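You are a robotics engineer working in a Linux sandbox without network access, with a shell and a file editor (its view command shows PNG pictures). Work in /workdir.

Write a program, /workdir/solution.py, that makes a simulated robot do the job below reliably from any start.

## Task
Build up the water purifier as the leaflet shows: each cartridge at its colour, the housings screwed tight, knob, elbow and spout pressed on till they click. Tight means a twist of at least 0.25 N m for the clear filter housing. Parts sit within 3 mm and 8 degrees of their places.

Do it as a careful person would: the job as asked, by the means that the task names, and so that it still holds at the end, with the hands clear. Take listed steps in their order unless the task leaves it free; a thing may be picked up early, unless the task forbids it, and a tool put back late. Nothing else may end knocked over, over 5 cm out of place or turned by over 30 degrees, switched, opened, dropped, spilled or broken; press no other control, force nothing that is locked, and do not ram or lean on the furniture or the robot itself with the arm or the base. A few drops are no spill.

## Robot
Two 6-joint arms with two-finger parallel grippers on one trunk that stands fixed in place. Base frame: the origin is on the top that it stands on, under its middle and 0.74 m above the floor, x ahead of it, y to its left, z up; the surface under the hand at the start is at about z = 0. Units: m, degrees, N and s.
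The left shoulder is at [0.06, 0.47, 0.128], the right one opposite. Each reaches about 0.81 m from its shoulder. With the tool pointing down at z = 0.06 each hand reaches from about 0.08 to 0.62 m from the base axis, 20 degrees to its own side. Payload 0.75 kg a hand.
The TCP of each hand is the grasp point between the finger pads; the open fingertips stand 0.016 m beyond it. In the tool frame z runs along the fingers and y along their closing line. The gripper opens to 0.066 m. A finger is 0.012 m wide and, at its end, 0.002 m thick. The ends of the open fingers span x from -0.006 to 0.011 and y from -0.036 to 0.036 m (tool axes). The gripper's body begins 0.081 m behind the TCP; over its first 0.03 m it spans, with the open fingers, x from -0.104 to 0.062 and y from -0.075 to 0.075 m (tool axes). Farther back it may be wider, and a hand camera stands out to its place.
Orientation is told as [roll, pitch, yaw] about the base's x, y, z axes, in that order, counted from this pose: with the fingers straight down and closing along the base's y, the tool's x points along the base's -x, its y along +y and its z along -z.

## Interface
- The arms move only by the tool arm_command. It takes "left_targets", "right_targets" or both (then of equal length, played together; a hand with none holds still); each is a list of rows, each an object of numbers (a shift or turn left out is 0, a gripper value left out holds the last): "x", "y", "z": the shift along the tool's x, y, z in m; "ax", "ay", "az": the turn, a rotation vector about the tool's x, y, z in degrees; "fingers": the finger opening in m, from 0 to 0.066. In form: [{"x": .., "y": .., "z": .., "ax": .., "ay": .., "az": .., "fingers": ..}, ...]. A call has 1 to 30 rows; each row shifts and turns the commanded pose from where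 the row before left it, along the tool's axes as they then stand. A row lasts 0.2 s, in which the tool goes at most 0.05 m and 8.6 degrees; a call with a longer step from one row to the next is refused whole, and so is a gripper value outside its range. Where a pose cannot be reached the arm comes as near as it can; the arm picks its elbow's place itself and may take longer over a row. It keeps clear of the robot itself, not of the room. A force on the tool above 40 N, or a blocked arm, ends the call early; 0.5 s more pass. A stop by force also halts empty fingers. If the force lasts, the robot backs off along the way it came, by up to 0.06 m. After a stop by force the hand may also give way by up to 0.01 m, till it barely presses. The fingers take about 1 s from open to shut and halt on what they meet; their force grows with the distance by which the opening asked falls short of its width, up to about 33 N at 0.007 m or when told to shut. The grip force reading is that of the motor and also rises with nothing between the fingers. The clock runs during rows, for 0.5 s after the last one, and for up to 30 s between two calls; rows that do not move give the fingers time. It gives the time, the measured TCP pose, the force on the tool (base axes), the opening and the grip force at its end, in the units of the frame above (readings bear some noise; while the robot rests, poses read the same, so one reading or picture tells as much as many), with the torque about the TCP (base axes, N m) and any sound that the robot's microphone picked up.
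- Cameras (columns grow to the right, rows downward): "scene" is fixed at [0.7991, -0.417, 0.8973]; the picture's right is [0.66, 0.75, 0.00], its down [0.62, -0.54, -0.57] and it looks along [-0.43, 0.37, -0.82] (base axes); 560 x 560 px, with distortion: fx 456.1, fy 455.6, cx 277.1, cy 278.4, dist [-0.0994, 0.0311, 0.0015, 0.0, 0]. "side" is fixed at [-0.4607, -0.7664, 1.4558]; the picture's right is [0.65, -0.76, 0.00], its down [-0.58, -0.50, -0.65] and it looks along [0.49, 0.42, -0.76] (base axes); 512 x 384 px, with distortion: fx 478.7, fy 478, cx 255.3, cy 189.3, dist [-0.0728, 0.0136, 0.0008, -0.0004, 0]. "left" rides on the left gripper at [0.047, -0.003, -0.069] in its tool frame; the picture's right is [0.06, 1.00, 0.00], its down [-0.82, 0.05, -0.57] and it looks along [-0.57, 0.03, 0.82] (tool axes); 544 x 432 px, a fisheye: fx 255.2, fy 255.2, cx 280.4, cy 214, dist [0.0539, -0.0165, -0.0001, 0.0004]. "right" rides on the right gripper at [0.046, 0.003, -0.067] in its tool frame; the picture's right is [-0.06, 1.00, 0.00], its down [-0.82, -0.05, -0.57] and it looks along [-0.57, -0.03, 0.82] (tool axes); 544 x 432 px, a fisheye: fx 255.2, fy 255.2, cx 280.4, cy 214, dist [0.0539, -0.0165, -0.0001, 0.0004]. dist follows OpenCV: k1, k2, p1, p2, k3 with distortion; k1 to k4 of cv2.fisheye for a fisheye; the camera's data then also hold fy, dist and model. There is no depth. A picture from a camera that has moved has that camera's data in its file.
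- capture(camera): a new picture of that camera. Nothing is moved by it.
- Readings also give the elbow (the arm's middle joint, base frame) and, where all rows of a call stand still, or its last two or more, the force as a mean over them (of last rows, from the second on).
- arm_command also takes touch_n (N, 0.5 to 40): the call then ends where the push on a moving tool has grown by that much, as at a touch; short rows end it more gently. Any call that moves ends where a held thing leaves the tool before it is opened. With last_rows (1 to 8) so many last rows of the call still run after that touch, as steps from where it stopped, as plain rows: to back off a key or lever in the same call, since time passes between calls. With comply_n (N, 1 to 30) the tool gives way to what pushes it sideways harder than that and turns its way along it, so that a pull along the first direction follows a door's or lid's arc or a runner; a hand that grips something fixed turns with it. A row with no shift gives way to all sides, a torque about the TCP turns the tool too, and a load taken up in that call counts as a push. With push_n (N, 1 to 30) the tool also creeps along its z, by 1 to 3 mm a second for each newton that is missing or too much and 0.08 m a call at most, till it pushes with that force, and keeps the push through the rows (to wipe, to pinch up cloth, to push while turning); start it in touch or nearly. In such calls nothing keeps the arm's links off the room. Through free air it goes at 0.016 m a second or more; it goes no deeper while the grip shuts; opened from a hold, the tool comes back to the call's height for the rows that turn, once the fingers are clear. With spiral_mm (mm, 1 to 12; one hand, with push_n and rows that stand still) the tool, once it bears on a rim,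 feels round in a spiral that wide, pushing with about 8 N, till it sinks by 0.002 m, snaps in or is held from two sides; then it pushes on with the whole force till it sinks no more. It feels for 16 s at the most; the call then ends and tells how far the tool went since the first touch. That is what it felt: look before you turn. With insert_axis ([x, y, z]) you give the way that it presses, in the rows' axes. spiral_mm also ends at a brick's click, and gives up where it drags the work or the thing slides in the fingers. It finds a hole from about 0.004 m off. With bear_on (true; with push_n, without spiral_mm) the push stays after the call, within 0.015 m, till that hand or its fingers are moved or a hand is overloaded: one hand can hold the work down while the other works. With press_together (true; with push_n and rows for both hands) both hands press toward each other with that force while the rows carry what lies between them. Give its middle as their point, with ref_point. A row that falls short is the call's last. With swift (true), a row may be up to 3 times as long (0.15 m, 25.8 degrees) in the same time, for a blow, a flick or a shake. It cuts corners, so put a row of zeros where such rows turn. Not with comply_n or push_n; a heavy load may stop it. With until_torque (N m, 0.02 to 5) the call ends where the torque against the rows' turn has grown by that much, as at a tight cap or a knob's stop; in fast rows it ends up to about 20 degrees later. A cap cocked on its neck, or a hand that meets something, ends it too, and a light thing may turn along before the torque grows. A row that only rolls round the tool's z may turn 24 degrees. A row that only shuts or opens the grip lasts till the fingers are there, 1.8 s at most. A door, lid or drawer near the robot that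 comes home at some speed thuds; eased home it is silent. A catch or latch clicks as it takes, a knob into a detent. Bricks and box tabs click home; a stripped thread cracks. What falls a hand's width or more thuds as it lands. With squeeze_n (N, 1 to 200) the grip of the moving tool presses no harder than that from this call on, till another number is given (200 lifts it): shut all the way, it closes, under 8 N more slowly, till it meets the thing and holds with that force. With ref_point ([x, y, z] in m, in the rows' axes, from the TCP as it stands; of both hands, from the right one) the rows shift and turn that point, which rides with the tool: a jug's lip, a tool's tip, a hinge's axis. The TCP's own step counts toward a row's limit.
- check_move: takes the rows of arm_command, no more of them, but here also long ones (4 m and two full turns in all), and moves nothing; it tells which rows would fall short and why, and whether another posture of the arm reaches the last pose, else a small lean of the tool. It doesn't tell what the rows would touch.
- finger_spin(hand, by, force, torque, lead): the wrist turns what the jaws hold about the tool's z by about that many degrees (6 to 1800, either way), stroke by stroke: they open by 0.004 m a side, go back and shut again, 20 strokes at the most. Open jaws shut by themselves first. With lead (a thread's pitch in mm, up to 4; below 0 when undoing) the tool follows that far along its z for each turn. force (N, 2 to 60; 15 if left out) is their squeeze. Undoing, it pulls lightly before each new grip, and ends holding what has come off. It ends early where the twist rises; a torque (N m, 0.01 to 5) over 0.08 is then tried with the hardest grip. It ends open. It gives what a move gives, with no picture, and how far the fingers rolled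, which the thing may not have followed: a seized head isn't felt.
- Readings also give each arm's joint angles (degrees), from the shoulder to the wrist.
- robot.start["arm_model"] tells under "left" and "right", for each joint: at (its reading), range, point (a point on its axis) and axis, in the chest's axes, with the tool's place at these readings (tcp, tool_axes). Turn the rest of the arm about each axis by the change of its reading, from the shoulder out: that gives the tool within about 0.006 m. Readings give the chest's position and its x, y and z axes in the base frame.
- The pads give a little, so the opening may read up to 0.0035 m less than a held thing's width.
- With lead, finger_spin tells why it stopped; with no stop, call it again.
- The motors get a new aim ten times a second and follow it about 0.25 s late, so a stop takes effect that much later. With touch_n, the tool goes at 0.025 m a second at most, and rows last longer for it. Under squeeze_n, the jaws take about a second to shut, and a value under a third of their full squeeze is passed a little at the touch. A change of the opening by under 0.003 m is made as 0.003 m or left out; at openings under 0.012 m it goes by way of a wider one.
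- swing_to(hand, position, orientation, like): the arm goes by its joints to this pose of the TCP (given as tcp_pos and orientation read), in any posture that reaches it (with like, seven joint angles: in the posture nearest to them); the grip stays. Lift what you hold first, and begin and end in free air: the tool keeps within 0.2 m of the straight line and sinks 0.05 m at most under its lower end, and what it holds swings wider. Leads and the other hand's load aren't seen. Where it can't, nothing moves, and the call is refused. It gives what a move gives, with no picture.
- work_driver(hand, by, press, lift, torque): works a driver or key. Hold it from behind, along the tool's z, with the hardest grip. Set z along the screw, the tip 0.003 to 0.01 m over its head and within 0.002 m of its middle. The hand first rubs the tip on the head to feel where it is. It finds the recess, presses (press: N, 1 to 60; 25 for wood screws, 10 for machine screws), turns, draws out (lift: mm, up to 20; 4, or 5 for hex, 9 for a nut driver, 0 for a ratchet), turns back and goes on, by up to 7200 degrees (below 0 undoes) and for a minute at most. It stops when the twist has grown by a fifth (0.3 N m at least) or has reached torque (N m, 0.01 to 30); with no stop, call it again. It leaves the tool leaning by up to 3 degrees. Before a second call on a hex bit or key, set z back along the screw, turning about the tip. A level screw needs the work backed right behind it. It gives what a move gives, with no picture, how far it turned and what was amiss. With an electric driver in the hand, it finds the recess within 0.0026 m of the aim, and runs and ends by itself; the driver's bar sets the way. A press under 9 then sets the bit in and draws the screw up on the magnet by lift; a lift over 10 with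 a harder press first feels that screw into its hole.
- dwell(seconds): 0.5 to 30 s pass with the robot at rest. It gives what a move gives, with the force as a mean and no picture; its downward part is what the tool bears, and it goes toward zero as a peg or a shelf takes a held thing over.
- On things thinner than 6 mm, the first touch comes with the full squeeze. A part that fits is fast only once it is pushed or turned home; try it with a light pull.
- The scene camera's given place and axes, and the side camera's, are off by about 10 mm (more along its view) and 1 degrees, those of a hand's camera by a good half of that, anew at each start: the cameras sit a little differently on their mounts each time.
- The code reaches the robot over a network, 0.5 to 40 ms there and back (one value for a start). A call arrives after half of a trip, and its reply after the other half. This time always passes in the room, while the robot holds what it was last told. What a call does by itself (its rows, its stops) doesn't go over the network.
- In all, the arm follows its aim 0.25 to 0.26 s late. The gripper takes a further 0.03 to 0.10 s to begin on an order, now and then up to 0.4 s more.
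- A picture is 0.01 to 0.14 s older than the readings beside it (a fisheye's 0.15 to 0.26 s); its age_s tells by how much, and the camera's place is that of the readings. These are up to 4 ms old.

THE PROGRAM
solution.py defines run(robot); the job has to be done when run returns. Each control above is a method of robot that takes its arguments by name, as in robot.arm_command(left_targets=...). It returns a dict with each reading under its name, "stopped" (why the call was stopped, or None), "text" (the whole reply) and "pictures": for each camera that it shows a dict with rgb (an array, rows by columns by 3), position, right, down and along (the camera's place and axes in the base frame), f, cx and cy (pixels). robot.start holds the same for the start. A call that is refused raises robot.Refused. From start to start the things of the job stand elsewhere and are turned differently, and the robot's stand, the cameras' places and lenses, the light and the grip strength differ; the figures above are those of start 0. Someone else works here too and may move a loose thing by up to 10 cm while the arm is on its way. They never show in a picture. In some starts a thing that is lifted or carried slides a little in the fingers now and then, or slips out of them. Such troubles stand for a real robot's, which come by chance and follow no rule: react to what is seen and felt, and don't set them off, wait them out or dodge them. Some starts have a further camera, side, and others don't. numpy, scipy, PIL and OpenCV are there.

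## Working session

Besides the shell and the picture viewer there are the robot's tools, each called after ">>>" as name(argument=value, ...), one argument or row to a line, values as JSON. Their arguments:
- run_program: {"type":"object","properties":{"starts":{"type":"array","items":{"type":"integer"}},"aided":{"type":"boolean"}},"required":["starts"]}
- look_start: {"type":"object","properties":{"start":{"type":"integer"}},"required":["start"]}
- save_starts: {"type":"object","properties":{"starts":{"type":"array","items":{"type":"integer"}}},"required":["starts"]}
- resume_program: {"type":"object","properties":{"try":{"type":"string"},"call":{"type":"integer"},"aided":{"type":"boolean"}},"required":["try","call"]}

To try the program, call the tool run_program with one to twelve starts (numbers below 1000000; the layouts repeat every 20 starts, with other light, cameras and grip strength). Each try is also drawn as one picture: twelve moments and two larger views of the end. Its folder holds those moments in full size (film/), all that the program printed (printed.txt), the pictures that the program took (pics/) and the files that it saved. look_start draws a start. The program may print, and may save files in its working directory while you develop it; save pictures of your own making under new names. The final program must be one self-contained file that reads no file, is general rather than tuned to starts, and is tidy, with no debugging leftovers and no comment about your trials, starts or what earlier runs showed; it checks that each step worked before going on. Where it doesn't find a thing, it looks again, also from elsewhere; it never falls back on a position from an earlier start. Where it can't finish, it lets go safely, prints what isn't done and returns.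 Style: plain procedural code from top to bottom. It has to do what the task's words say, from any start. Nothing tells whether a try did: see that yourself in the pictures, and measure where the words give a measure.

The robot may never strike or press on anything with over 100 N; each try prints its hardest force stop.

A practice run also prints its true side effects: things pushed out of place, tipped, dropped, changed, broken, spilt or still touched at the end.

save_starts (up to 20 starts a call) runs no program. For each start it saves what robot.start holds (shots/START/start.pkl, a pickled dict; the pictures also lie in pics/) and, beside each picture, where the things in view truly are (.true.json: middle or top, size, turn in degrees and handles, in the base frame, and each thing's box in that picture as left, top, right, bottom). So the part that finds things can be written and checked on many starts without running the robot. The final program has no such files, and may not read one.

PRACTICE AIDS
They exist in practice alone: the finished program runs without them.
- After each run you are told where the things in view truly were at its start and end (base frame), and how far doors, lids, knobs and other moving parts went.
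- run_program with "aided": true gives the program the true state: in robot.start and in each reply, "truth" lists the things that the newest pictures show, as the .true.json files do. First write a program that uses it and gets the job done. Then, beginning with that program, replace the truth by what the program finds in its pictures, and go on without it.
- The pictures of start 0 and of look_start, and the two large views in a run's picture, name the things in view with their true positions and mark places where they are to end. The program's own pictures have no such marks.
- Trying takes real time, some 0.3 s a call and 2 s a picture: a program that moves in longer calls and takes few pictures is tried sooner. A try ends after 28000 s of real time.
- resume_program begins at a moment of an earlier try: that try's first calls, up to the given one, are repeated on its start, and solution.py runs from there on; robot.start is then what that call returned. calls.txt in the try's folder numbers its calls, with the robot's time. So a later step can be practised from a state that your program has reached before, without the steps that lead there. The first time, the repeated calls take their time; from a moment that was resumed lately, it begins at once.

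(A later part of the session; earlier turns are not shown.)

```bash
cd /workdir && cat src/h_job.py
```

```text
# ---------------------------------------------------------------- picking up and putting down

def pick(thing, leg):
    hand, grasp, kind = leg["hand"], leg["grasp"], thing["kind"]
    give_way_to(hand)
    grip(opening_for(grasp), hand)
    hover = max(0.035, extent(thing)[1] - carry(leg["before"], grasp["point"])[2] + 0.025)
    travel(hand, shifted(leg["before"] @ grasp["pose"], hover * UP))
    found = fit(kind, leg["before"], [look(hand)], [0.002, 0.002, 0.0007, 1, 1, 2], (6, 4, 2, 2), all_but(thing))
    if found["share"] < 0.55 * thing["share"]:
        raise Trouble("it is no longer where it was seen")
    goal = found["pose"] @ grasp["pose"]
    glide({hand: shifted(goal, (hover - 0.012) * UP)})
    settle(hand, shifted(goal, (hover - 0.012) * UP), tolerance=0.0015, tries=2)
    glide({hand: goal}, 0.008)
    settle(hand, goal, tolerance=0.001, tries=3)
    if kind == "ring" and not thing["racked"]:
        glide({hand: shifted(goal, -0.003 * UP)})
    in_hand = invert(tool(hand)) @ found["pose"]
    grip(0, hand)
    closing, point = in_hand[:3, :3] @ grasp["pose"][:3, 1], carry(in_hand, grasp["point"])
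    squaring = unit(np.cross(closing, [0, 1, 0])) * angle_between(closing, np.array([0, 1, 0]))
    world["held"][hand] = {"kind": kind, "grasp": grasp, "resting": True, "failures": thing.get("failures", 0),
                           "in_hand": nudged(in_hand, np.array([0, -point[1], 0, *squaring]), point)}
    forget(thing)
    check_hold(hand)
    rise(hand, 0.03)
    world["held"][hand]["resting"] = False
    world["heard"].clear()


def still_held(hand):
    width = world["held"][hand]["grasp"]["width"]
    return -min(0.0045, 0.55 * width) < finger_gap(hand) - width < 0.0025


def check_hold(hand):
    if not still_held(hand):
        raise Trouble("it is not between the fingers as it should be")


def load_of(hand):
    load = world["held"][hand]
    return {"kind": load["kind"], "pose": tool(hand) @ load["in_hand"], "merit": 1.0, "failures": load["failures"]}


def refit_load(hand, view):
    """Sees how the held thing sits in the fingers now; it may have slid."""
    load, pose, others = load_of(hand), tool(hand), all_but(None)
    ring = load["kind"] == "ring"
    spread = [0.002, 0.001, 0.002, 5, 5, 3] if ring else [0.002, 0.0007, 0.002, 1, 3, 1]
    found = [fit(load["kind"], shifted(load["pose"], -slide * UP), [view], spread, (13, 8, 5, 3, 2), others, pose[:3, :3])
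             for slide in ([0] if ring else [0, 0.005, 0.01])]
    best = found[int(np.argmax([result["share"] - 0.03 * number for number, result in enumerate(found)]))]
    if best["share"] > 0.5 and best["support"] > 9:
        world["held"][hand]["in_hand"] = invert(pose) @ best["pose"]


def foot_of(hand):
    """The held thing's origin, in the tool's frame."""
    return world["held"][hand]["in_hand"][:3, 3]


def line_up(leg, aside=(0, 0, 0)):
    """Brings the held thing to just above its place, or a little aside in the fingers' level axes. Gives the tool's goal."""
    hand, load, place = leg["hand"], world["held"][leg["hand"]], leg["after"]
    seat = invert(world["base"]) @ place
    travel(hand, shifted(place @ invert(load["in_hand"]), (leg["entry"] + 0.022) * UP))
    for _ in range(4):
        view = look(hand)
        check_hold(hand)
        refit_load(hand, view)
        if leg["on_base"]:
            place = refit_base(view, solids_of([load_of(hand)])) @ seat
        goal = shifted(place @ invert(load["in_hand"]), about_z(bearing(tool(hand)[:, 1]) - 90) @ aside)
        above = shifted(goal, (leg["entry"] + 0.005) * UP)
        missing = length(carry(above, foot_of(hand)) - carry(tool(hand), foot_of(hand)))
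        if missing > 0.003:
            glide({hand: above}, 0.008)
        settle(hand, above, foot_of(hand))
        if missing < 0.003 or not leg["on_base"]:
            break
    return goal


def sinks_to(hand, goal, height, pace=0.004):
    """Lowers the held thing to this height over its goal. Tells whether it came along."""
    glide({hand: shifted(goal, height * UP)}, pace)
    check_hold(hand)
    return (carry(tool(hand), foot_of(hand)) - carry(goal, foot_of(hand)))[2] < height + 0.0055


def lower(leg):
    """Lowers the held thing into its place; where it meets a rim, it is lifted and tried a little aside."""
    hand, entry = leg["hand"], leg["entry"]
    for aside in 0.0018 * np.array([(0, 0, 0), (1, 0, 0), (-1, 0, 0), (0, 1, 0), (0, -1, 0)]):
        goal = line_up(leg, aside)
        free = entry < 0.012 or sinks_to(hand, goal, entry - 0.008)
        if free and entry > 0.03:
            free = sinks_to(hand, goal, 0.007, 0.012)
            if free:
                settle(hand, shifted(goal, 0.007 * UP), foot_of(hand))
        if free and sinks_to(hand, goal, -0.001):
            world["held"][hand]["resting"] = True
            return goal
        glide({hand: shifted(goal, (entry + 0.022) * UP)}, 0.008)
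    raise Trouble("it does not go into its place")


def release(hand):
    """Opens the fingers and lifts them clear. Gives the thing as it should now lie."""
    thing, opening = load_of(hand), max(opening_for(world["held"][hand]["grasp"]) - 0.003, finger_gap(hand) + 0.007)
    del world["held"][hand]
    world["things"].append(thing)
    relax(hand)
    grip(opening, hand)
    rise(hand, max(0.03, extent(thing)[1] + 0.015 - carry(tool(hand), hand_points(hand))[:, 2].min()))
    return thing


def put_aside(hand):
    """Sets the held thing down on a bare spot, tilted as it is."""
    load, group = load_of(hand), obstacles()
    foot = np.append(centre_of(load)[:2], min(extent(load)[0], carry(tool(hand), hand_points(hand))[:, 2].min()))
    goals = [pose @ shifted(tool(hand), -foot) for spot in free_spots(group) for pose in turns_of(frame(spot + 0.002 * UP))]
    cost, number = easiest(hand, goals, finger_gap(hand) + 0.012, 0.03, group)
    if not np.isfinite(cost):
        raise Trouble("there is no room to put it down")
    travel(hand, shifted(goals[number], 0.03 * UP))
    glide({hand: goals[number]}, 0.006)


def let_go(hand):
    """Leaves the hand empty and clear, whatever state it is in."""
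    load = world["held"].get(hand)
    with contextlib.suppress(Trouble):
        if load and not load["resting"] and still_held(hand):
            rise(hand, 0.02)
            put_aside(hand)
    with contextlib.suppress(Trouble):
        if load:
            dropped = not load["resting"] and not still_held(hand)
            thing = release(hand)
            if dropped:
                thing["pose"] = shifted(thing["pose"], (floor_under(centre_of(thing)) - extent(thing)[0]) * UP)
        else:
            relax(hand)
            if world["reply"][hand + "_finger_force"] > 10 and finger_gap(hand) > 0.002:
                grip(finger_gap(hand) + 0.012, hand)
            rise(hand, 0.04)


def fetch(thing, seats, entry):
    """Picks a thing up, so held that it can go to one of the seats; on the way it may be put down and taken anew."""
    for _ in range(4):
        thing["failures"] = thing.get("failures", 0) + 1
        leg = plan(thing, {"poses": [world["base"] @ seat for seat in seats], "entry": entry, "on_base": True})
        pick(thing, leg)
        if leg["final"]:
            return leg
        lower(leg)
        release(leg["hand"]).update(failures=thing["failures"] - 1, merit=2.0)
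        thing = locate(thing["kind"])
    raise Trouble("it cannot be taken the right way round")


# ---------------------------------------------------------------- fitting the parts

PITCH, THREAD, TIGHT = 0.003, 0.010, 0.42    # of a housing: pitch and length of its thread, and the twist at which it is left
STROKE, RUN_DOWN = 300, 750                  # degrees: one turn of the wrist, and how far a housing is turned fast
SNAPS = ("knob", "elbow", "spout")
PUSHES, PUSHING_GAP = (7, 13, 18, 24, 30, 35), 0.006

# How far over its seat a part comes to rest before it is pressed or screwed home, how long its way in is,
# and how many of the pushes it gets while it is held.
OFFERS = {"ring": (0, 0.018, 0), "stopper": (0.0055, 0.004, 2), "housing": (THREAD, 0.097, 1), "knob": (0.001, 0.013, 1),
          "elbow": (0.001, 0.013, 1), "spout": (0.001, 0.013, len(PUSHES)), **dict.fromkeys(CARTRIDGES, (0, 0.0135, 0))}


def set_ring(ring, seat):
    """The ring is offered aslant, hooked behind the boss, drawn toward the fingers and let fall."""
    wall = np.array([0, -RING_RADIUS, 0])
    offer = frame(wall + [0, 0.003, BOSS_TOP + 0.0055 - seat[2, 3]], spin([-10, 0, 0])) @ frame(-wall)
    leg = fetch(ring, [pose @ offer for pose in turns_of(seat)], OFFERS["ring"][1])
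    hand, goal = leg["hand"], line_up(leg)
    glide({hand: goal}, 0.004)
    settle(hand, goal, foot_of(hand), tries=2)
    world["held"][hand]["resting"] = True
    glide({hand: shifted(goal, -0.005 * leg["after"][:3, 1] * [1, 1, 0])}, 0.002)
    return hand, release(hand)


def clicked():
    return any(word in sound for sound in world["heard"] for word in ("snap", "click"))


def press(hand, goal, point, forces, enough=lambda force, height: False):
    """Pushes down ever harder and steers against a drift aside, till it clicks or that is enough."""
    aim = goal
    for force in forces:
        bear_down(hand, aim, point, force)
        off = carry(tool(hand), point) - carry(goal, point)
        aim = shifted(aim, -0.6 * off * [1, 1, 0])
        if clicked() or enough(force, off[2]):
            return


def set_part(thing, seat):
    """Sets a part into its place and presses it as far as the fingers' hold is good for."""
    kind = thing["kind"]
    height, entry, pushes = OFFERS[kind]
    offer = shifted(seat, height * UP)
    leg = fetch(thing, turns_of(offer) if kind in ROUND else [offer], entry)
    hand, goal = leg["hand"], lower(leg)
    press(hand, goal, foot_of(hand), PUSHES[:pushes])
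    thing = release(hand)
    thing["turned"] = 0
    return hand, thing


def push_home(thing, seat):
    """Pushes on a part's top with the fingertips, as upright as may be."""
    kind, tips = thing["kind"], np.array([0.004, 0, FINGERTIP])
    top = carry(world["base"] @ seat, [0, 0, 2 * middle_of(kind)[2]])
    hand, options = nearest_hand(top), []
    for tilt in (0, 10, 20, 30):
        poses = [frame(top - axes @ tips, axes) for roll in range(-150, 151, 15) for axes in [leaning(hand, top, tilt, roll)]]
        cost, number = easiest(hand, poses, PUSHING_GAP, 0.03, obstacles(thing))
        options.append((cost + tilt / 20, poses[number]))
    cost, goal = min(options, key=lambda option: option[0])
    if not np.isfinite(cost):
        raise Trouble("no hand reaches it from above")
    give_way_to(hand)
    grip(PUSHING_GAP, hand)
    travel(hand, shifted(goal, 0.02 * UP))
    glide({hand: shifted(goal, 0.01 * UP)})
    settle(hand, shifted(goal, 0.01 * UP), tips, 0.001, 3)
    glide({hand: goal}, 0.004)
    press(hand, goal, tips, PUSHES, lambda force, height: height < (0.0015 if kind == "stopper" and force > 20 else -0.007))
    relax(hand)
    rise(hand, 0.035)
    return hand


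def twist(hand, rate):
    """One stroke of the wrist that follows the thread. Tells whether the housing is tight."""
    for _ in range(STROKE // (25 * rate)):
        if command({hand: [{"az": rate, "z": 1.2 * PITCH * rate / 360}] * 25}, until_torque=0.3)["stopped"]:
            return any(command({hand: [{"az": 1.0}]})[hand + "_wrist_torque"][2] > TIGHT for _ in range(14))
    return False


def thread_holds(hand):
    """Pulls lightly at the gripped housing. If it comes along, it is set onto its thread anew."""
    pose = tool(hand)
    bear_down(hand, pose, np.zeros(3), -9)
    if tool(hand)[2, 3] - pose[2, 3] < 0.003:
        return True
    glide({hand: shifted(pose, 0.016 * UP)}, 0.004)
    settle(hand, shifted(pose, 0.016 * UP))
    glide({hand: shifted(pose, 0.004 * UP)}, 0.004)
    bear_down(hand, pose, np.zeros(3), PUSHES[0])
    return False


def screw_tight(housing, seat):
    """Turns a housing down from above, stroke by stroke, slowly toward the end, till the wrist feels it tight."""
    hand, engaged = nearest_hand(centre_of(housing)), False
    housing.setdefault("turned", RUN_DOWN)
    give_way_to(hand)
    grip(WIDE_OPEN, hand)
    for stroke in range(9):
        point = carry(world["base"] @ seat, [0, 0, 0.096 + max(0, THREAD - PITCH * housing["turned"] / 360)])
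        if stroke == 0:
            travel(hand, frame(point + 0.042 * UP, leaning(hand, point, 0, STROKE / 2)))
            axis = (refit_base(look(hand), solids_of([housing])) @ seat)[:2, 3]
        start = frame([*axis, point[2]], leaning(hand, point, 0, STROKE / 2))
        if stroke == 0:
            settle(hand, shifted(start, 0.04 * UP), tolerance=0.0015, tries=2)
            glide({hand: start}, 0.008)
        else:
            swing(hand, joints_for(hand, start))
        settle(hand, start, tolerance=0.001, tries=3)
        grip(0, hand)
        if abs(finger_gap(hand) - 0.055) > 0.004:
            raise Trouble("the fingers have missed the housing")
        first = joints(hand)[5]
        tight = twist(hand, 6 if housing["turned"] < RUN_DOWN else 2)
        housing["turned"] += wrap(joints(hand)[5] - first - STROKE / 2) + STROKE / 2
        swing(hand, joints(hand))
        engaged = engaged or thread_holds(hand)
        housing["turned"] *= engaged
        relax(hand)
        grip(WIDE_OPEN, hand)
        if tight and engaged:
            rise(hand, 0.05)
            return hand
    raise Trouble("the housing does not get tight")


def sits_in(kind, pose, seat, higher=0.0, slack=1.0):
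    """Whether a part sits in its seat, or by up to so much higher."""
    off = invert(seat) @ pose
    shift = carry(off, middle_of(kind)) - middle_of(kind)
    turn = angle_between(off[:3, 2], UP) if kind in ROUND else length(spin_of(off[:3, :3]))
    return length(shift - np.clip(shift[2], 0, higher) * UP) < 0.003 * slack and turn < 7.5 * slack


def confirm(hand, thing, seat, higher=0.0, slack=1.0):
    """Looks whether a part sits in its seat: first from where the hand is, in doubt from two more sides."""
    kind, view = thing["kind"], look(hand)
    thing["pose"] = shifted(world["base"] @ seat, higher * UP)
    place = refit_base(view, solids_of([thing])) @ seat
    found = fit(kind, shifted(place, higher * UP), [view], [0.002, 0.002, 0.003, 3, 3, 5], (8, 5, 3, 2), all_but(thing))
    if found["share"] > LEAST_SHARE.get(kind, 0.6) and sits_in(kind, found["pose"], place, higher, slack):
        return
    if not (examine(thing) and sits_in(kind, thing["pose"], world["base"] @ seat, higher, slack)):
        raise Trouble("it does not sit right")


def build_on(name, kind, seat):
    """Fits one part. Where a try goes wrong, the next goes on from how things lie then."""
    world.update(begun=kind, searches=0, heard=[])
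    for _ in range(ATTEMPTS):
        try:
            thing = locate(kind)
            hand = nearest_hand(centre_of(thing))
            if (kind == "spout" and not clicked()) or not sits_in(kind, thing["pose"], world["base"] @ seat, OFFERS[kind][0]):
                hand, thing = (set_ring if kind == "ring" else set_part)(thing, seat)
                if kind in ("knob", "elbow"):
                    confirm(hand, thing, seat, OFFERS[kind][0], 1.5)
            if kind in ("stopper", "knob", "elbow") and not clicked():
                hand = push_home(thing, seat)
            if kind == "housing":
                hand = screw_tight(thing, seat)
            if kind in SNAPS and not clicked():
                raise Trouble("it did not click")
            confirm(hand, thing, seat)
            forget(thing)
            world["wanted"][kind] -= 1
            world["fitted"] += [(*carry(seat, ends), radius, tint if (kind, tint) == ("housing", "blue") else None)
                                for *ends, radius, tint in (FLAT_RING if kind == "ring" else SHAPES[kind])]
            return
        except Trouble as trouble:
            print(f"{name}: {trouble}")
            for hand in HANDS:
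                if np.abs(joints(hand) - parking(hand)).max() > 3:
                    let_go(hand)
            with contextlib.suppress(Trouble):
                seek_base()
    raise Trouble("it could not be fitted")


# ---------------------------------------------------------------- the job

ATTEMPTS = 7


def steps(colours):
    """The leaflet's steps: name, kind of part and its seat on the base."""
    def on_bosses(name, kinds, height):
        return [(f"{name} {number + 1}", kind, frame([*boss, height])) for number, (kind, boss) in enumerate(zip(kinds, BOSSES))]

    return (on_bosses("sealing ring", ["ring"] * 3, 0.0322) + on_bosses("cartridge", colours, 0.0445)
            + on_bosses("stopper", ["stopper"] * 3, 0.1213) + on_bosses("housing", ["housing"] * 3, 0.034)
            + [("knob", "knob", frame([*STEM, 0.034])), ("elbow", "elbow", frame([*INLET, PLUG_SEAT])),
               ("spout", "spout", frame([*OUTLET, PLUG_SEAT]))])


def begin(robot):
    world.clear()
    world.update(robot=robot, reply=robot.start, calibration={hand: np.zeros(len(CALIBRATION_SPREAD)) for hand in HANDS},
                 heard=[], held={}, things=[], fitted=[], decoys=[], sightings=[], stands=[], begun=None,
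                 base=flat_pose(0.35, 0, 0), leaflet=(0.5, 0),
                 wanted={**dict.fromkeys(POSTURES, 1), "ring": 3, "stopper": 3, "housing": 3})
    world["mount"] = {hand: mount_of(hand, robot.start["pictures"][hand]) for hand in HANDS}
    world["aim"] = {hand: joints(hand) for hand in HANDS}
    for hand in sorted(HANDS, key=lambda hand: -abs(tool(hand)[1, 3])):
        swing(hand, aloft(hand, joints(hand), CRUISE + 0.03))
        swing(hand, parking(hand))


def prepare():
    """Finds the base, calibrates the arms on it, brings it within reach and finds the parts. Gives the labels' colours."""
    for _ in range(3):
        try:
            world["base"], views = find_base_anywhere()
            world["leaflet"] = find_leaflet(views)
            calibrate_on_base(10)
            world["leaflet"] = find_leaflet(views)
            search(views)
            bring_base()
            views = calibrate_on_base(4) + survey(0)
            search(views[8:])
            colours = read_labels(views)
            if colours:
                return colours
        except Trouble as trouble:
            print("getting ready:", trouble)
    raise Trouble("the base could not be set up")


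def run(robot):
    to_do = steps(CARTRIDGES)
    try:
        begin(robot)
        to_do = steps(prepare())
        while to_do:
            build_on(*to_do[0])
            to_do.pop(0)
    except Trouble as trouble:
        print("Stopped:", trouble)
    for hand in HANDS:
        with contextlib.suppress(Trouble):
            park(hand)
    print("Not done: " + ", ".join(name for name, _, _ in to_do) if to_do else "The purifier is built up.")
```

```bash
cd /workdir && cat src/g_base.py src/dev1.py src/exp_head.py build.py res.sh; cat dev.py
```

```text
# ---------------------------------------------------------------- bringing the base within reach

def refit_base(view, others=None):
    """The base's pose as this view shows it. Where little of it shows, it is taken to stand where it stood."""
    found = fit("base", world["base"], [view], [0.002, 0.002, 0.001, 0.3, 0.3, 1], (8, 5, 3, 2, 2), others)
    if found["share"] < 0.55 and found["shown"] < 70:
        return world["base"]
    if found["share"] < 0.55:
        guess = slid_into_place(view, "base", world["base"], 40)
        found = fit("base", guess, [view], [0.005, 0.005, 0.001, 0.3, 0.3, 3], (10, 8, 5, 3, 2, 2), others)
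    if found["share"] < 0.55:
        raise Trouble("the base is not where it was")
    if found["support"] > 80 or base_apart(world["base"], found["pose"]) > 0.0025:
        world["base"] = levelled(found["pose"])
    return found["pose"]


def seek_base():
    """Looks where the base should be, and over the whole table if it is not there."""
    hand, middle = nearest_hand(world["base"][:3, 3]), carry(world["base"], [0, 0, 0.04])
    give_way_to(hand)
    postures = viewpoints(hand, middle, 0.25, 0.35, CRUISE + 0.01)
    costs = [length(q - joints(hand)) / 100 - 3 * unit(pose_at(hand, q)[:3, 3] - middle)[2] for q in postures]
    travel(hand, pose_at(hand, postures[np.argmin(costs)]))
    try:
        refit_base(look(hand))
    except Trouble:
        world["base"] = find_base_anywhere()[0]


def find_base_anywhere():
    views = []
    for number in range(len(ROUNDS)):
        views += survey(number)
        world.setdefault("white", {hand: colour_cast([view for view in views if view["hand"] == hand]) for hand in HANDS})
        found = find_base(views)
        if found is not None:
            return found, views
    raise Trouble("the base is not to be found")


def choose_places():
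    """Where the base has room to turn, and where both hands can work on it, its front toward the parts that go there."""
    sheet = world["sheet"]
    cells = np.dstack([sheet["cells"], np.zeros(sheet["cells"].shape[:2])])[::2, ::2].reshape(-1, 3)
    own = np.all(np.abs(carry(invert(world["base"]), cells)) < SLAB + 0.012, 1)
    taken = cells[(layer(sheet, "wood", 0)[1][::2, ::2].ravel() < 0.5) & ~own & (np.abs(cells[:, 1]) < 0.28)]
    fronts = [centre_of(thing)[1] for thing in world["things"] if thing["kind"] in ("housing", "knob", "elbow", "spout")]
    front, back, facing = ("left", "right", 180) if sum(fronts) > 0 else ("right", "left", 0)

    def awkwardness(pose):
        bosses, ports = carry(pose, [(*at, 0) for at in BOSSES])[:, :2], carry(pose, [(*at, 0) for at in (INLET, OUTLET)])[:, :2]
        from_front, from_back = (length(bosses - SHOULDER[hand][:2]) for hand in (front, back))
        beyond = [np.minimum(from_front, from_back).max() - 0.53, 2 * (0.165 - length(bosses).min()), (from_front.max() - 0.57) / 2,
                  (from_back.max() - 0.56) / 2, (length(ports - SHOULDER[front][:2]).max() - 0.53) / 2]
        covered = np.sum(np.all(np.abs(carry(invert(pose), taken)) < SLAB + 0.008, 1))
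        return 100 * np.maximum(beyond, 0).sum() + covered / 80 + abs(pose[1, 0]) + abs(pose[1, 3])

    work = min((flat_pose(x, y, facing + yaw) for x in np.arange(0.23, 0.305, 0.01) for y in np.arange(-0.1, 0.105, 0.01)
                for yaw in range(-15, 16, 5)), key=awkwardness)
    turning = min((np.array([x, y, 0]) for x in np.arange(0.22, 0.345, 0.01) for y in np.arange(-0.1, 0.105, 0.005)),
                  key=lambda spot: np.sum(length(taken - spot) < length(SLAB[:2]) + 0.004) / 500 + length(spot - work[:3, 3]))
    return turning, work


def base_apart(pose, other):
    """About how far the end bosses are from one pose of the base to another."""
    return length(pose[:2, 3] - other[:2, 3]) + 0.09 * np.radians(abs(wrap(bearing(pose[:, 0]) - bearing(other[:, 0]))))


def base_path(turning, work):
    corners = [world["base"], work]
    if angle_between(world["base"][:3, 0], work[:3, 0]) > 25:
        corners[1:1] = frame(turning, world["base"][:3, :3]), frame(turning, work[:3, :3])
    return [corners[0]] + [blend(a, b, share) for a, b in zip(corners, corners[1:])
                           for share in np.linspace(0, 1, int(base_apart(a, b) / 0.02) + 2)[1:]]


def boss_holds(hand, path):
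    """Ways to hold a boss, each with how many poses of the path the arm can follow and what that costs."""
    group, found = obstacles(), []
    for boss, closing, grasp in itertools.product(BOSSES, range(0, 360, 15), fan((0, 0, 0.0385), 0.0466, (15, 30, 45), depth=0.012)):
        hold, costs, roll = flat_pose(*boss, closing) @ grasp["pose"], [], None
        for pose in path:
            cost = posture_cost(hand, pose @ hold, 0.025 if costs else 0.07)
            q = joints_for(hand, pose @ hold)
            if cost > 2.2 or (costs and abs(q[5] - roll) > 90) or clearance(carry(pose @ hold, HAND_BODY), group) < 0.015:
                break
            costs, roll = costs + [cost], q[5]
        if len(costs) > 1:
            found.append({"hold": hold, "boss": boss, "count": len(costs), "cost": np.mean(costs) + grasp["cost"] + 2 * (boss[0] == 0)})
    return found


def plan_drag(path):
    """A hold for each hand, and the part of the path along which they can take the base."""
    pairs = [pair for pair in itertools.product(*(boss_holds(hand, path) for hand in HANDS)) if pair[0]["boss"] != pair[1]["boss"]]
    for pair in sorted(pairs, key=lambda pair: sum(way["cost"] for way in pair) - 0.5 * min(way["count"] for way in pair)):
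        left, right = (carry(way["hold"], HAND_BODY[::3]) for way in pair)
        count = min(way["count"] for way in pair)
        uncrossed = all(carry(pose, left.mean(0))[1] > carry(pose, right.mean(0))[1] for pose in path[:count])
        if uncrossed and length(left[:, None] - right).min() > 0.035:
            return {hand: way["hold"] for hand, way in zip(HANDS, pair)}, path[1:count]
    raise Trouble("the hands cannot take hold of the base")


def drag(holding, path):
    """Both hands take a boss, bear part of the base's weight and slide it along the path."""
    grip(WIDE_OPEN, *HANDS)
    for hand in HANDS:
        above = shifted(world["base"] @ holding[hand], 0.07 * UP)
        aside = shifted(above, 0.08 * unit(SHOULDER[hand] * [1, 1, 0] - above[:3, 3] * [1, 1, 0]) + 0.06 * UP)
        travel(hand, aside if easy_joints(hand, aside) is not None else above)
    glide({hand: shifted(world["base"] @ holding[hand], 0.06 * UP) for hand in HANDS})
    refit_base(look(HANDS[0]))
    glide({hand: shifted(world["base"] @ holding[hand], 0.025 * UP) for hand in HANDS})
    glide({hand: world["base"] @ holding[hand] for hand in HANDS}, 0.01)
    for hand in HANDS:
        settle(hand, world["base"] @ holding[hand], tolerance=0.002, tries=2)
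    grip(0, *HANDS)
    held = {hand: invert(world["base"]) @ tool(hand) for hand in HANDS}
    try:
        if any(abs(finger_gap(hand) - 0.0455) > 0.004 for hand in HANDS):
            raise Trouble("a hand has missed its boss")
        play({hand: [joints_for(hand, shifted(tool(hand), 0.02 * UP))] for hand in HANDS}, 0.005)
        for _ in range(2 * len(path) + 3):
            while len(path) > 1 and base_apart(world["base"], path[0]) < 0.028:
                path = path[1:]
            missing = base_apart(world["base"], path[0])
            if missing < 0.006:
                break
            step = blend(world["base"], path[0], min(1, 0.04 / missing)) @ invert(world["base"])
            goals = {hand: step @ frame(tool(hand)[:3, 3], (world["base"] @ held[hand])[:3, :3]) for hand in HANDS}
            play({hand: [joints_near(hand, goals[hand], joints(hand)) + world["aim"][hand] - joints(hand)] for hand in HANDS}, 0.012)
            (left, right), (left_now, right_now) = (held[hand][:3, 3] for hand in HANDS), (tool(hand)[:3, 3] for hand in HANDS)
            axes = about_z(bearing(left_now - right_now) - bearing(left - right))
            world["base"] = levelled(frame((left_now + right_now - axes @ (left + right)) / 2, axes))
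    finally:
        relax(*HANDS)
        grip(WIDE_OPEN, *HANDS)
        glide({hand: shifted(tool(hand), 0.05 * UP) for hand in HANDS})
        glide({hand: shifted(tool(hand), 0.07 * unit(SHOULDER[hand] * [1, 1, 0] - tool(hand)[:3, 3] * [1, 1, 0]) + 0.04 * UP)
               for hand in HANDS})


def bring_base():
    turning, work = choose_places()
    for _ in range(7):
        if length(world["base"][:2, 3] - work[:2, 3]) < 0.011 and angle_between(world["base"][:3, 0], work[:3, 0]) < 5:
            return
        try:
            drag(*plan_drag(base_path(turning, work)))
        except Trouble as trouble:
            print("moving the base:", trouble)
        seek_base()

# ======== development only ========
import pickle, time, traceback, builtins, base64, zlib
np.set_printoptions(suppress=True,linewidth=220,precision=1)
OUT=open('out.txt','w'); DEV={'truth':None,'n':0}; SHOTS=[]
def now(): return world['reply'].get('time_s',0)
def say(*a): builtins.print(f'{now():6.1f}',*a,file=OUT,flush=True)
def print(*a): builtins.print(*a); say('PRINT',*a)
NAME={'base':'base','black':'black filter','holder':'#'}
def truth(kind,near=None):
    T=[t for t in DEV['truth'] or [] if NAME.get(kind,kind) in t['name']]
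    if T and near is not None: return min(T,key=lambda t:length(np.array(t['centre'])-near))
    return T[0] if T else None
def tbase():
    b=truth('base')
    if b: DEV['base']=flat_pose(*b['centre'][:2],b['yaw'])
    return DEV.get('base')
def tilt(p): return np.degrees(np.arccos(np.clip(p[2,2],-1,1)))
def cmp(kind,pose):
    c=carry(pose,middle_of(kind)); s=f'{kind} {c*1e3} y{bearing(pose[:,0]):.0f} t{tilt(pose):.0f}'
    B=tbase()
    if B is not None:
        g=world['base'][:3,3]-B[:3,3]; t=truth(kind,c-g)
        if t: s+=f" | err {(c-g-t['centre'])*1e3} y{t['yaw']} t{t['tilt']}"
    return s
def onb(kind,pose):
    c=carry(pose,middle_of(kind)); s=f'onbase {carry(invert(world["base"]),c)*1e3} t{tilt(pose):.1f}'; B=tbase()
    if B is not None:
        t=truth(kind,c)
        if t: s+=f" | true {carry(invert(B),t['centre'])*1e3} y{wrap(t['yaw']-bearing(B[:,0])):.0f} t{t['tilt']} z{t['foot_top_z']}"
    return s
def force(h): r=world['reply']; return f"F{r[h+'_contact_force']} T{r[h+'_wrist_torque']} g{r[h+'_finger_gap']}"
def after(name,fn):
    old=globals()[name]
    def new(*a,**k):
        r=old(*a,**k)
        try: fn(r,*a,**k)
        except Exception: say('LOGERR',name,traceback.format_exc()[-300:])
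        return r
    globals()[name]=new
def before(name,fn):
    old=globals()[name]
    def new(*a,**k):
        fn(*a,**k); return old(*a,**k)
    globals()[name]=new
def _call(r,name,**k):
    DEV['n']+=1
    if r.get('truth'): DEV['truth']=r['truth']
    if r['stopped'] or r.get('heard'): say('  !',name,(r['stopped'] or '')[:110],r.get('heard') or '')
    if 'spiral_mm' in k: say('  spiral',r['text'][-260:].replace('\n',' '))
    if 'short' in r['text'] or 'reach' in r['text']: say('  text',[l for l in r['text'].split('\n') if 'short' in l or 'reach' in l][0][:200])
after('call',_call)
def _look(v,h):
    v['id']=len(SHOTS); SHOTS.append(dict(hand=h,joints=v['joints'],gap=finger_gap(h),time=now(),pic={k:x for k,x in v['lens'].items() if k!='rgb'},truth=DEV['truth'],
       state=pickle.dumps({k:world.get(k) for k in('calibration','mount','white','base','things','fitted','held','leaflet','wanted','decoys','begun')})))
after('look',_look)
FITS=[]
def _fit(r,kind,*a,**k): FITS.append((kind,round(r['share'],2),r['support']))
after('fit',_fit)
def bcmp():
    B=tbase(); b=world['base']
    return f"base {b[:2,3]*1e3} {bearing(b[:,0]):.1f}"+(f" | true {B[:2,3]*1e3} {bearing(B[:,0]):.0f}" if B is not None else '')
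after('calibrate',lambda s:say('calibrated',len(world['sightings']),f'rms {np.sqrt(np.mean(s.fun[34:]**2)):.2f}',bcmp()))
after('search',lambda r,v:say('search',f'#{v[0]["id"]}',*[f"{t['kind'][:4]}{t['rank']}:{t['merit']:.2f}@{centre_of(t)[:2]*1e3//1}" for t in world['things']]))
after('choose_places',lambda r:say('places',r[0]*1e3,r[1][:2,3]*1e3,round(bearing(r[1][:,0]))))
after('plan_drag',lambda r,p:say('drag plan',len(r[1]),len(p)-1))
after('drag',lambda r,*a:say('dragged',bcmp()))
after('seek_base',lambda r:say('seek',bcmp()))
after('read_labels',lambda r,v:say('labels',r))
after('examine',lambda r,t:say(' examine',f'#{len(SHOTS)-2}',r,cmp(t['kind'],t['pose']),f"share {t.get('share',0):.2f}",t.get('racked') or '',FITS[-5:] if not r else ''))
after('plan',lambda l,t,g:say(' plan',l['hand'],f"cost {l['cost']:.1f} final {l['final']} tilts",*[round(180-tilt(l[k]@l['grasp']['pose'])) for k in('before','after')],'point',l['grasp']['point']*1e3))
after('pick',lambda r,t,l:say(' picked',f'#{len(SHOTS)-1}',FITS[-1],cmp(t['kind'],load_of(l['hand'])['pose']),'g',finger_gap(l['hand'])))
def _rl0(h,v): DEV['ih']=world['held'][h]['in_hand'].copy()
def _rl(r,h,v):
    l=load_of(h); a,b=DEV['ih'],world['held'][h]['in_hand']; m=middle_of(l['kind'])
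    say('  load',f'#{v["id"]}',[f[1:] for f in FITS[-3:] if f[0]==l['kind']][-1 if l['kind']=='ring' else 0:],'d',(carry(b,m)-carry(a,m))*1e3,spin_of(b[:3,:3]@a[:3,:3].T))
before('refit_load',_rl0); after('refit_load',_rl)
def _rb0(v,o=None): DEV['b0']=world['base'].copy()
before('refit_base',_rb0)
after('refit_base',lambda r,v,o=None:say('  base',f'#{v["id"]}',FITS[-1][1:],FITS[-1][1] and round(FITS[-1][2]/FITS[-1][1]),'d',(r[:3,3]-DEV['b0'][:3,3])*1e3,f"{wrap(bearing(r[:,0])-bearing(DEV['b0'][:,0])):.1f}"))
def lcmp(h): l=load_of(h); return onb(l['kind'],l['pose'])
after('line_up',lambda g,l,a=0:say(' lined up',lcmp(l['hand'])))
after('lower',lambda g,l:say(' lowered',lcmp(l['hand']),force(l['hand'])))
after('bear_down',lambda r,h,g,p,f:say('  bear',f,(carry(tool(h),p)-carry(g,p))*1e3,force(h),(truth(world['begun'],carry(g,p)) or {}).get('foot_top_z')))
after('release',lambda t,h:say(' released',onb(t['kind'],t['pose'])))
def _cmd(r,rows,**k):
    for h,R in rows.items():
        if set(R[0])<={'az','z'} and R[0] and (len(R)==1 or r['stopped']): say('  twist',f'{joints(h)[5]:.1f} z{tool(h)[2,3]*1e3:.1f}',force(h),(truth('housing',tool(h)[:3,3]) or {}).get('foot_top_z'))
after('command',_cmd)
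after('screw_tight',lambda h,t,s:say(' screwed',onb('housing',world['base']@s),bcmp()))
after('thread_holds',lambda r,h:say('  thread',r,f'z{tool(h)[2,3]*1e3:.1f}',force(h),(truth('housing',tool(h)[:3,3]) or {}).get('foot_top_z')))
after('twist',lambda r,h,k:say('  stroke',r,k,f'{joints(h)[5]:.1f} z{tool(h)[2,3]*1e3:.1f}',force(h),(truth('housing',tool(h)[:3,3]) or {}).get('foot_top_z')))
after('push_home',lambda h,t,s:say(' pushed',onb(t['kind'],world['base']@s)))
ATTEMPTS=5
after('confirm',lambda r,h,t,s,*a:say(' CONFIRMED' if not a else ' placed',FITS[-1],onb(t['kind'],t['pose'])))
def snapshot(tag):
    w={k:v for k,v in world.items() if k not in('robot','reply','sheet')}
    if 'sheet' in world:
        s=world['sheet']; w['sheet']=dict(cells=s['cells'].astype(np.float32),views=[],rays={0:[],1:[]},layers={k:tuple(np.round(x,1) for x in layer(s,k[0],k[1]*CELL)) for k in(('plain',1),('wood',0))})
    open(f'w_{now():.1f}.pkz','wb').write(zlib.compress(pickle.dumps((w,DEV.get('colours'),DEV.get('step',0)))))
def _build(name,kind,seat):
    say('=====',name,f'cpu {time.process_time():.0f} calls {DEV["n"]} pics {len(SHOTS)}'); snapshot(name); DEV['step']=DEV.get('step',0)+1
    if DEV['step']>LAST_STEP: raise Trouble('dev stop')
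before('build_on',_build)
after('prepare',lambda c:DEV.update(colours=c))
real_run=run
def run(robot):
    global begin,prepare,steps
    DEV['truth']=robot.start.get('truth'); key=f"{robot.start['time_s']:.1f}"
    if key in SAVED:
        w,colours,step=pickle.loads(zlib.decompress(base64.b85decode(SAVED[key]))); DEV.update(colours=colours,step=step); all_steps=steps
        begin=lambda robot:world.update(w,robot=robot,reply=robot.start); prepare=lambda:colours; steps=lambda c:all_steps(c)[step:]
    try: real_run(robot)
    except Exception: say(traceback.format_exc()); raise
    finally:
        say('END',f'cpu {time.process_time():.0f} calls {DEV["n"]} pics {len(SHOTS)}'); pickle.dump(SHOTS,open('shots.pkl','wb'))

def run(robot):
    DEV['truth']=robot.start.get('truth')
    w,colours,step=pickle.loads(zlib.decompress(base64.b85decode(list(SAVED.values())[0]))); world.update(w,robot=robot,reply=robot.start)
    for h in HANDS: aim_where_it_is(h)
    try: experiment()
    except Exception: say(traceback.format_exc())
    finally: pickle.dump(SHOTS,open('shots.pkl','wb'))
def st(tag,h,kind,near):
    t=truth(kind,near); B=tbase(); say(tag,'tool',carry(invert(world['base']),tool(h)[:3,3])*1e3,f'q6 {joints(h)[5]:.0f}',force(h),'| true',carry(invert(B),t['centre'])*1e3,t['yaw'],t['tilt'],t['foot_top_z'])
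import sys,glob,base64,re
src=''.join(open(f).read() for f in sorted(glob.glob('/workdir/src/[a-z]_*.py')))
if sys.argv[1]!='final':
    saved={re.search(r'w_([\d.]+)\.pkz',f)[1]:base64.b85encode(open(f,'rb').read()).decode() for f in sys.argv[2:]}
    src+=open('/workdir/src/dev1.py').read()+f'LAST_STEP={int(sys.argv[1])}\nSAVED={saved!r}\n'
import os
if os.environ.get('EXP'): src+=open('/workdir/src/exp_head.py').read()+open(os.environ['EXP']).read()
compile(src,'s','exec'); open('/workdir/solution.py','w').write(src); print(len(src),src.count('\n'))
#!/bin/bash
# res.sh run time laststep
python3 build.py ${3:-15} runs/$1/w_$2.pkz; grep " $2 s" runs/$1/calls.txt
exec(open('off.py').read())
import os
_C={}
def shots(run):
    if run not in _C:
        S=pickle.load(open(run+'/shots.pkl','rb'))
        P=sorted([f for f in os.listdir(run+'/pics') if f.endswith('.png') and f.split('_')[1][:-4] in HANDS and int(f.split('_')[0])>0],key=lambda f:int(f.split('_')[0]))
        if len(P)!=len(S): print('pics',len(P),'shots',len(S)); P=P[-len(S):]
        _C[run]=S,P
    return _C[run]
def shot(run,i,state=True):
    S,P=shots(run); s=S[i]
    if state: world.update(pickle.loads(s['state'])); world.setdefault('aim',{})
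    p=dict(s['pic']); p['rgb']=cv2.imread(run+'/pics/'+P[i])[...,::-1].copy()
    return dict(hand=s['hand'],joints=s['joints'],lens=p,maps={},field=open_field(s['hand'],p,s['gap']),truth=s['truth'],gap=s['gap'],id=i,time=s['time'])
def toolof(v): return pose_at(v['hand'],v['joints']+world['calibration'][v['hand']][OFFSETS])
def label(img,t): cv2.putText(img,str(t),(3,14),0,0.5,(0,255,255),1); return img
NAME={'base':'base','black':'black filter','holder':'#'}
def tru(v,kind,near):
    T=[t for t in v['truth'] or [] if NAME.get(kind,kind) in t['name']]
    return min(T,key=lambda t:length(np.array(t['centre'])-near)) if T else None
def show(v,kind,pose,others=None,half=70,s=3):
    pts,px,nr,ti=outline(v,kind,pose,others); off,cl=find_edges(v,px,nr,ti,2)
    ok=cl&(abs(off)<1.5)
    return label(crop(v,carry(pose,middle_of(kind)),half,s,[px[ok],px[~ok]]),v['id'])
def guess(v,kind):
    h=v['hand']
    if h in world['held'] and world['held'][h]['kind']==kind: return toolof(v)@world['held'][h]['in_hand'],all_but(None),True
    t=min([t for t in world['things'] if t['kind']==kind],key=lambda t:length(centre_of(t)-toolof(v)[:3,3])); return t['pose'],all_but(t),False
def vs_truth(run,i,kind,spread=[0.003]*3+[3]*3):
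    v=shot(run,i); pose,others,held=guess(v,kind); c=carry(pose,middle_of(kind))
    b=tru(v,'base',c); g=(world['base'][:3,3]-b['centre'])*[1,1,0] if b else np.zeros(3); t=tru(v,kind,c-g)
    pose=shifted(pose,t['centre']+g-c)
    r=fit(kind,pose,[v],spread,(10,6,4,3,2),others)
    return v,r,others,(carry(r['pose'],middle_of(kind))-g-t['centre'])*1e3
def overlay(R,i,kinds=('base','load'),s=1):
    v=shot(R,i); im=big(v,s); h=v['hand']; L=None
    if h in world['held']: L={'kind':world['held'][h]['kind'],'pose':toolof(v)@world['held'][h]['in_hand']}
    items=[]
    for k in kinds:
        if k=='base': items.append(('base',world['base'],solids_of([L]) if L else None))
        elif k=='load':
            if L: items.append((L['kind'],L['pose'],all_but(None)))
        else: items+=[(k,t['pose'],all_but(t)) for t in world['things'] if t['kind']==k]
    for k,P,o in items:
        try: pts,px,nr,ti=outline(v,k,P,o)
        except Exception: continue
        if not len(px): continue
        off,cl=find_edges(v,px,nr,ti,2); ok=cl&(abs(off)<1.5); dots(im,px[ok],s,(0,255,0)); dots(im,px[~ok],s,(0,0,255))
    return label(im,f'{R[-2:]}:{i}')
def sheet_of(ims,n=3,f='m.png'):
    ims=ims+[0*ims[0]]*(-len(ims)%n); cv2.imwrite(f,np.vstack([np.hstack(ims[k:k+n]) for k in range(0,len(ims),n)]))
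```

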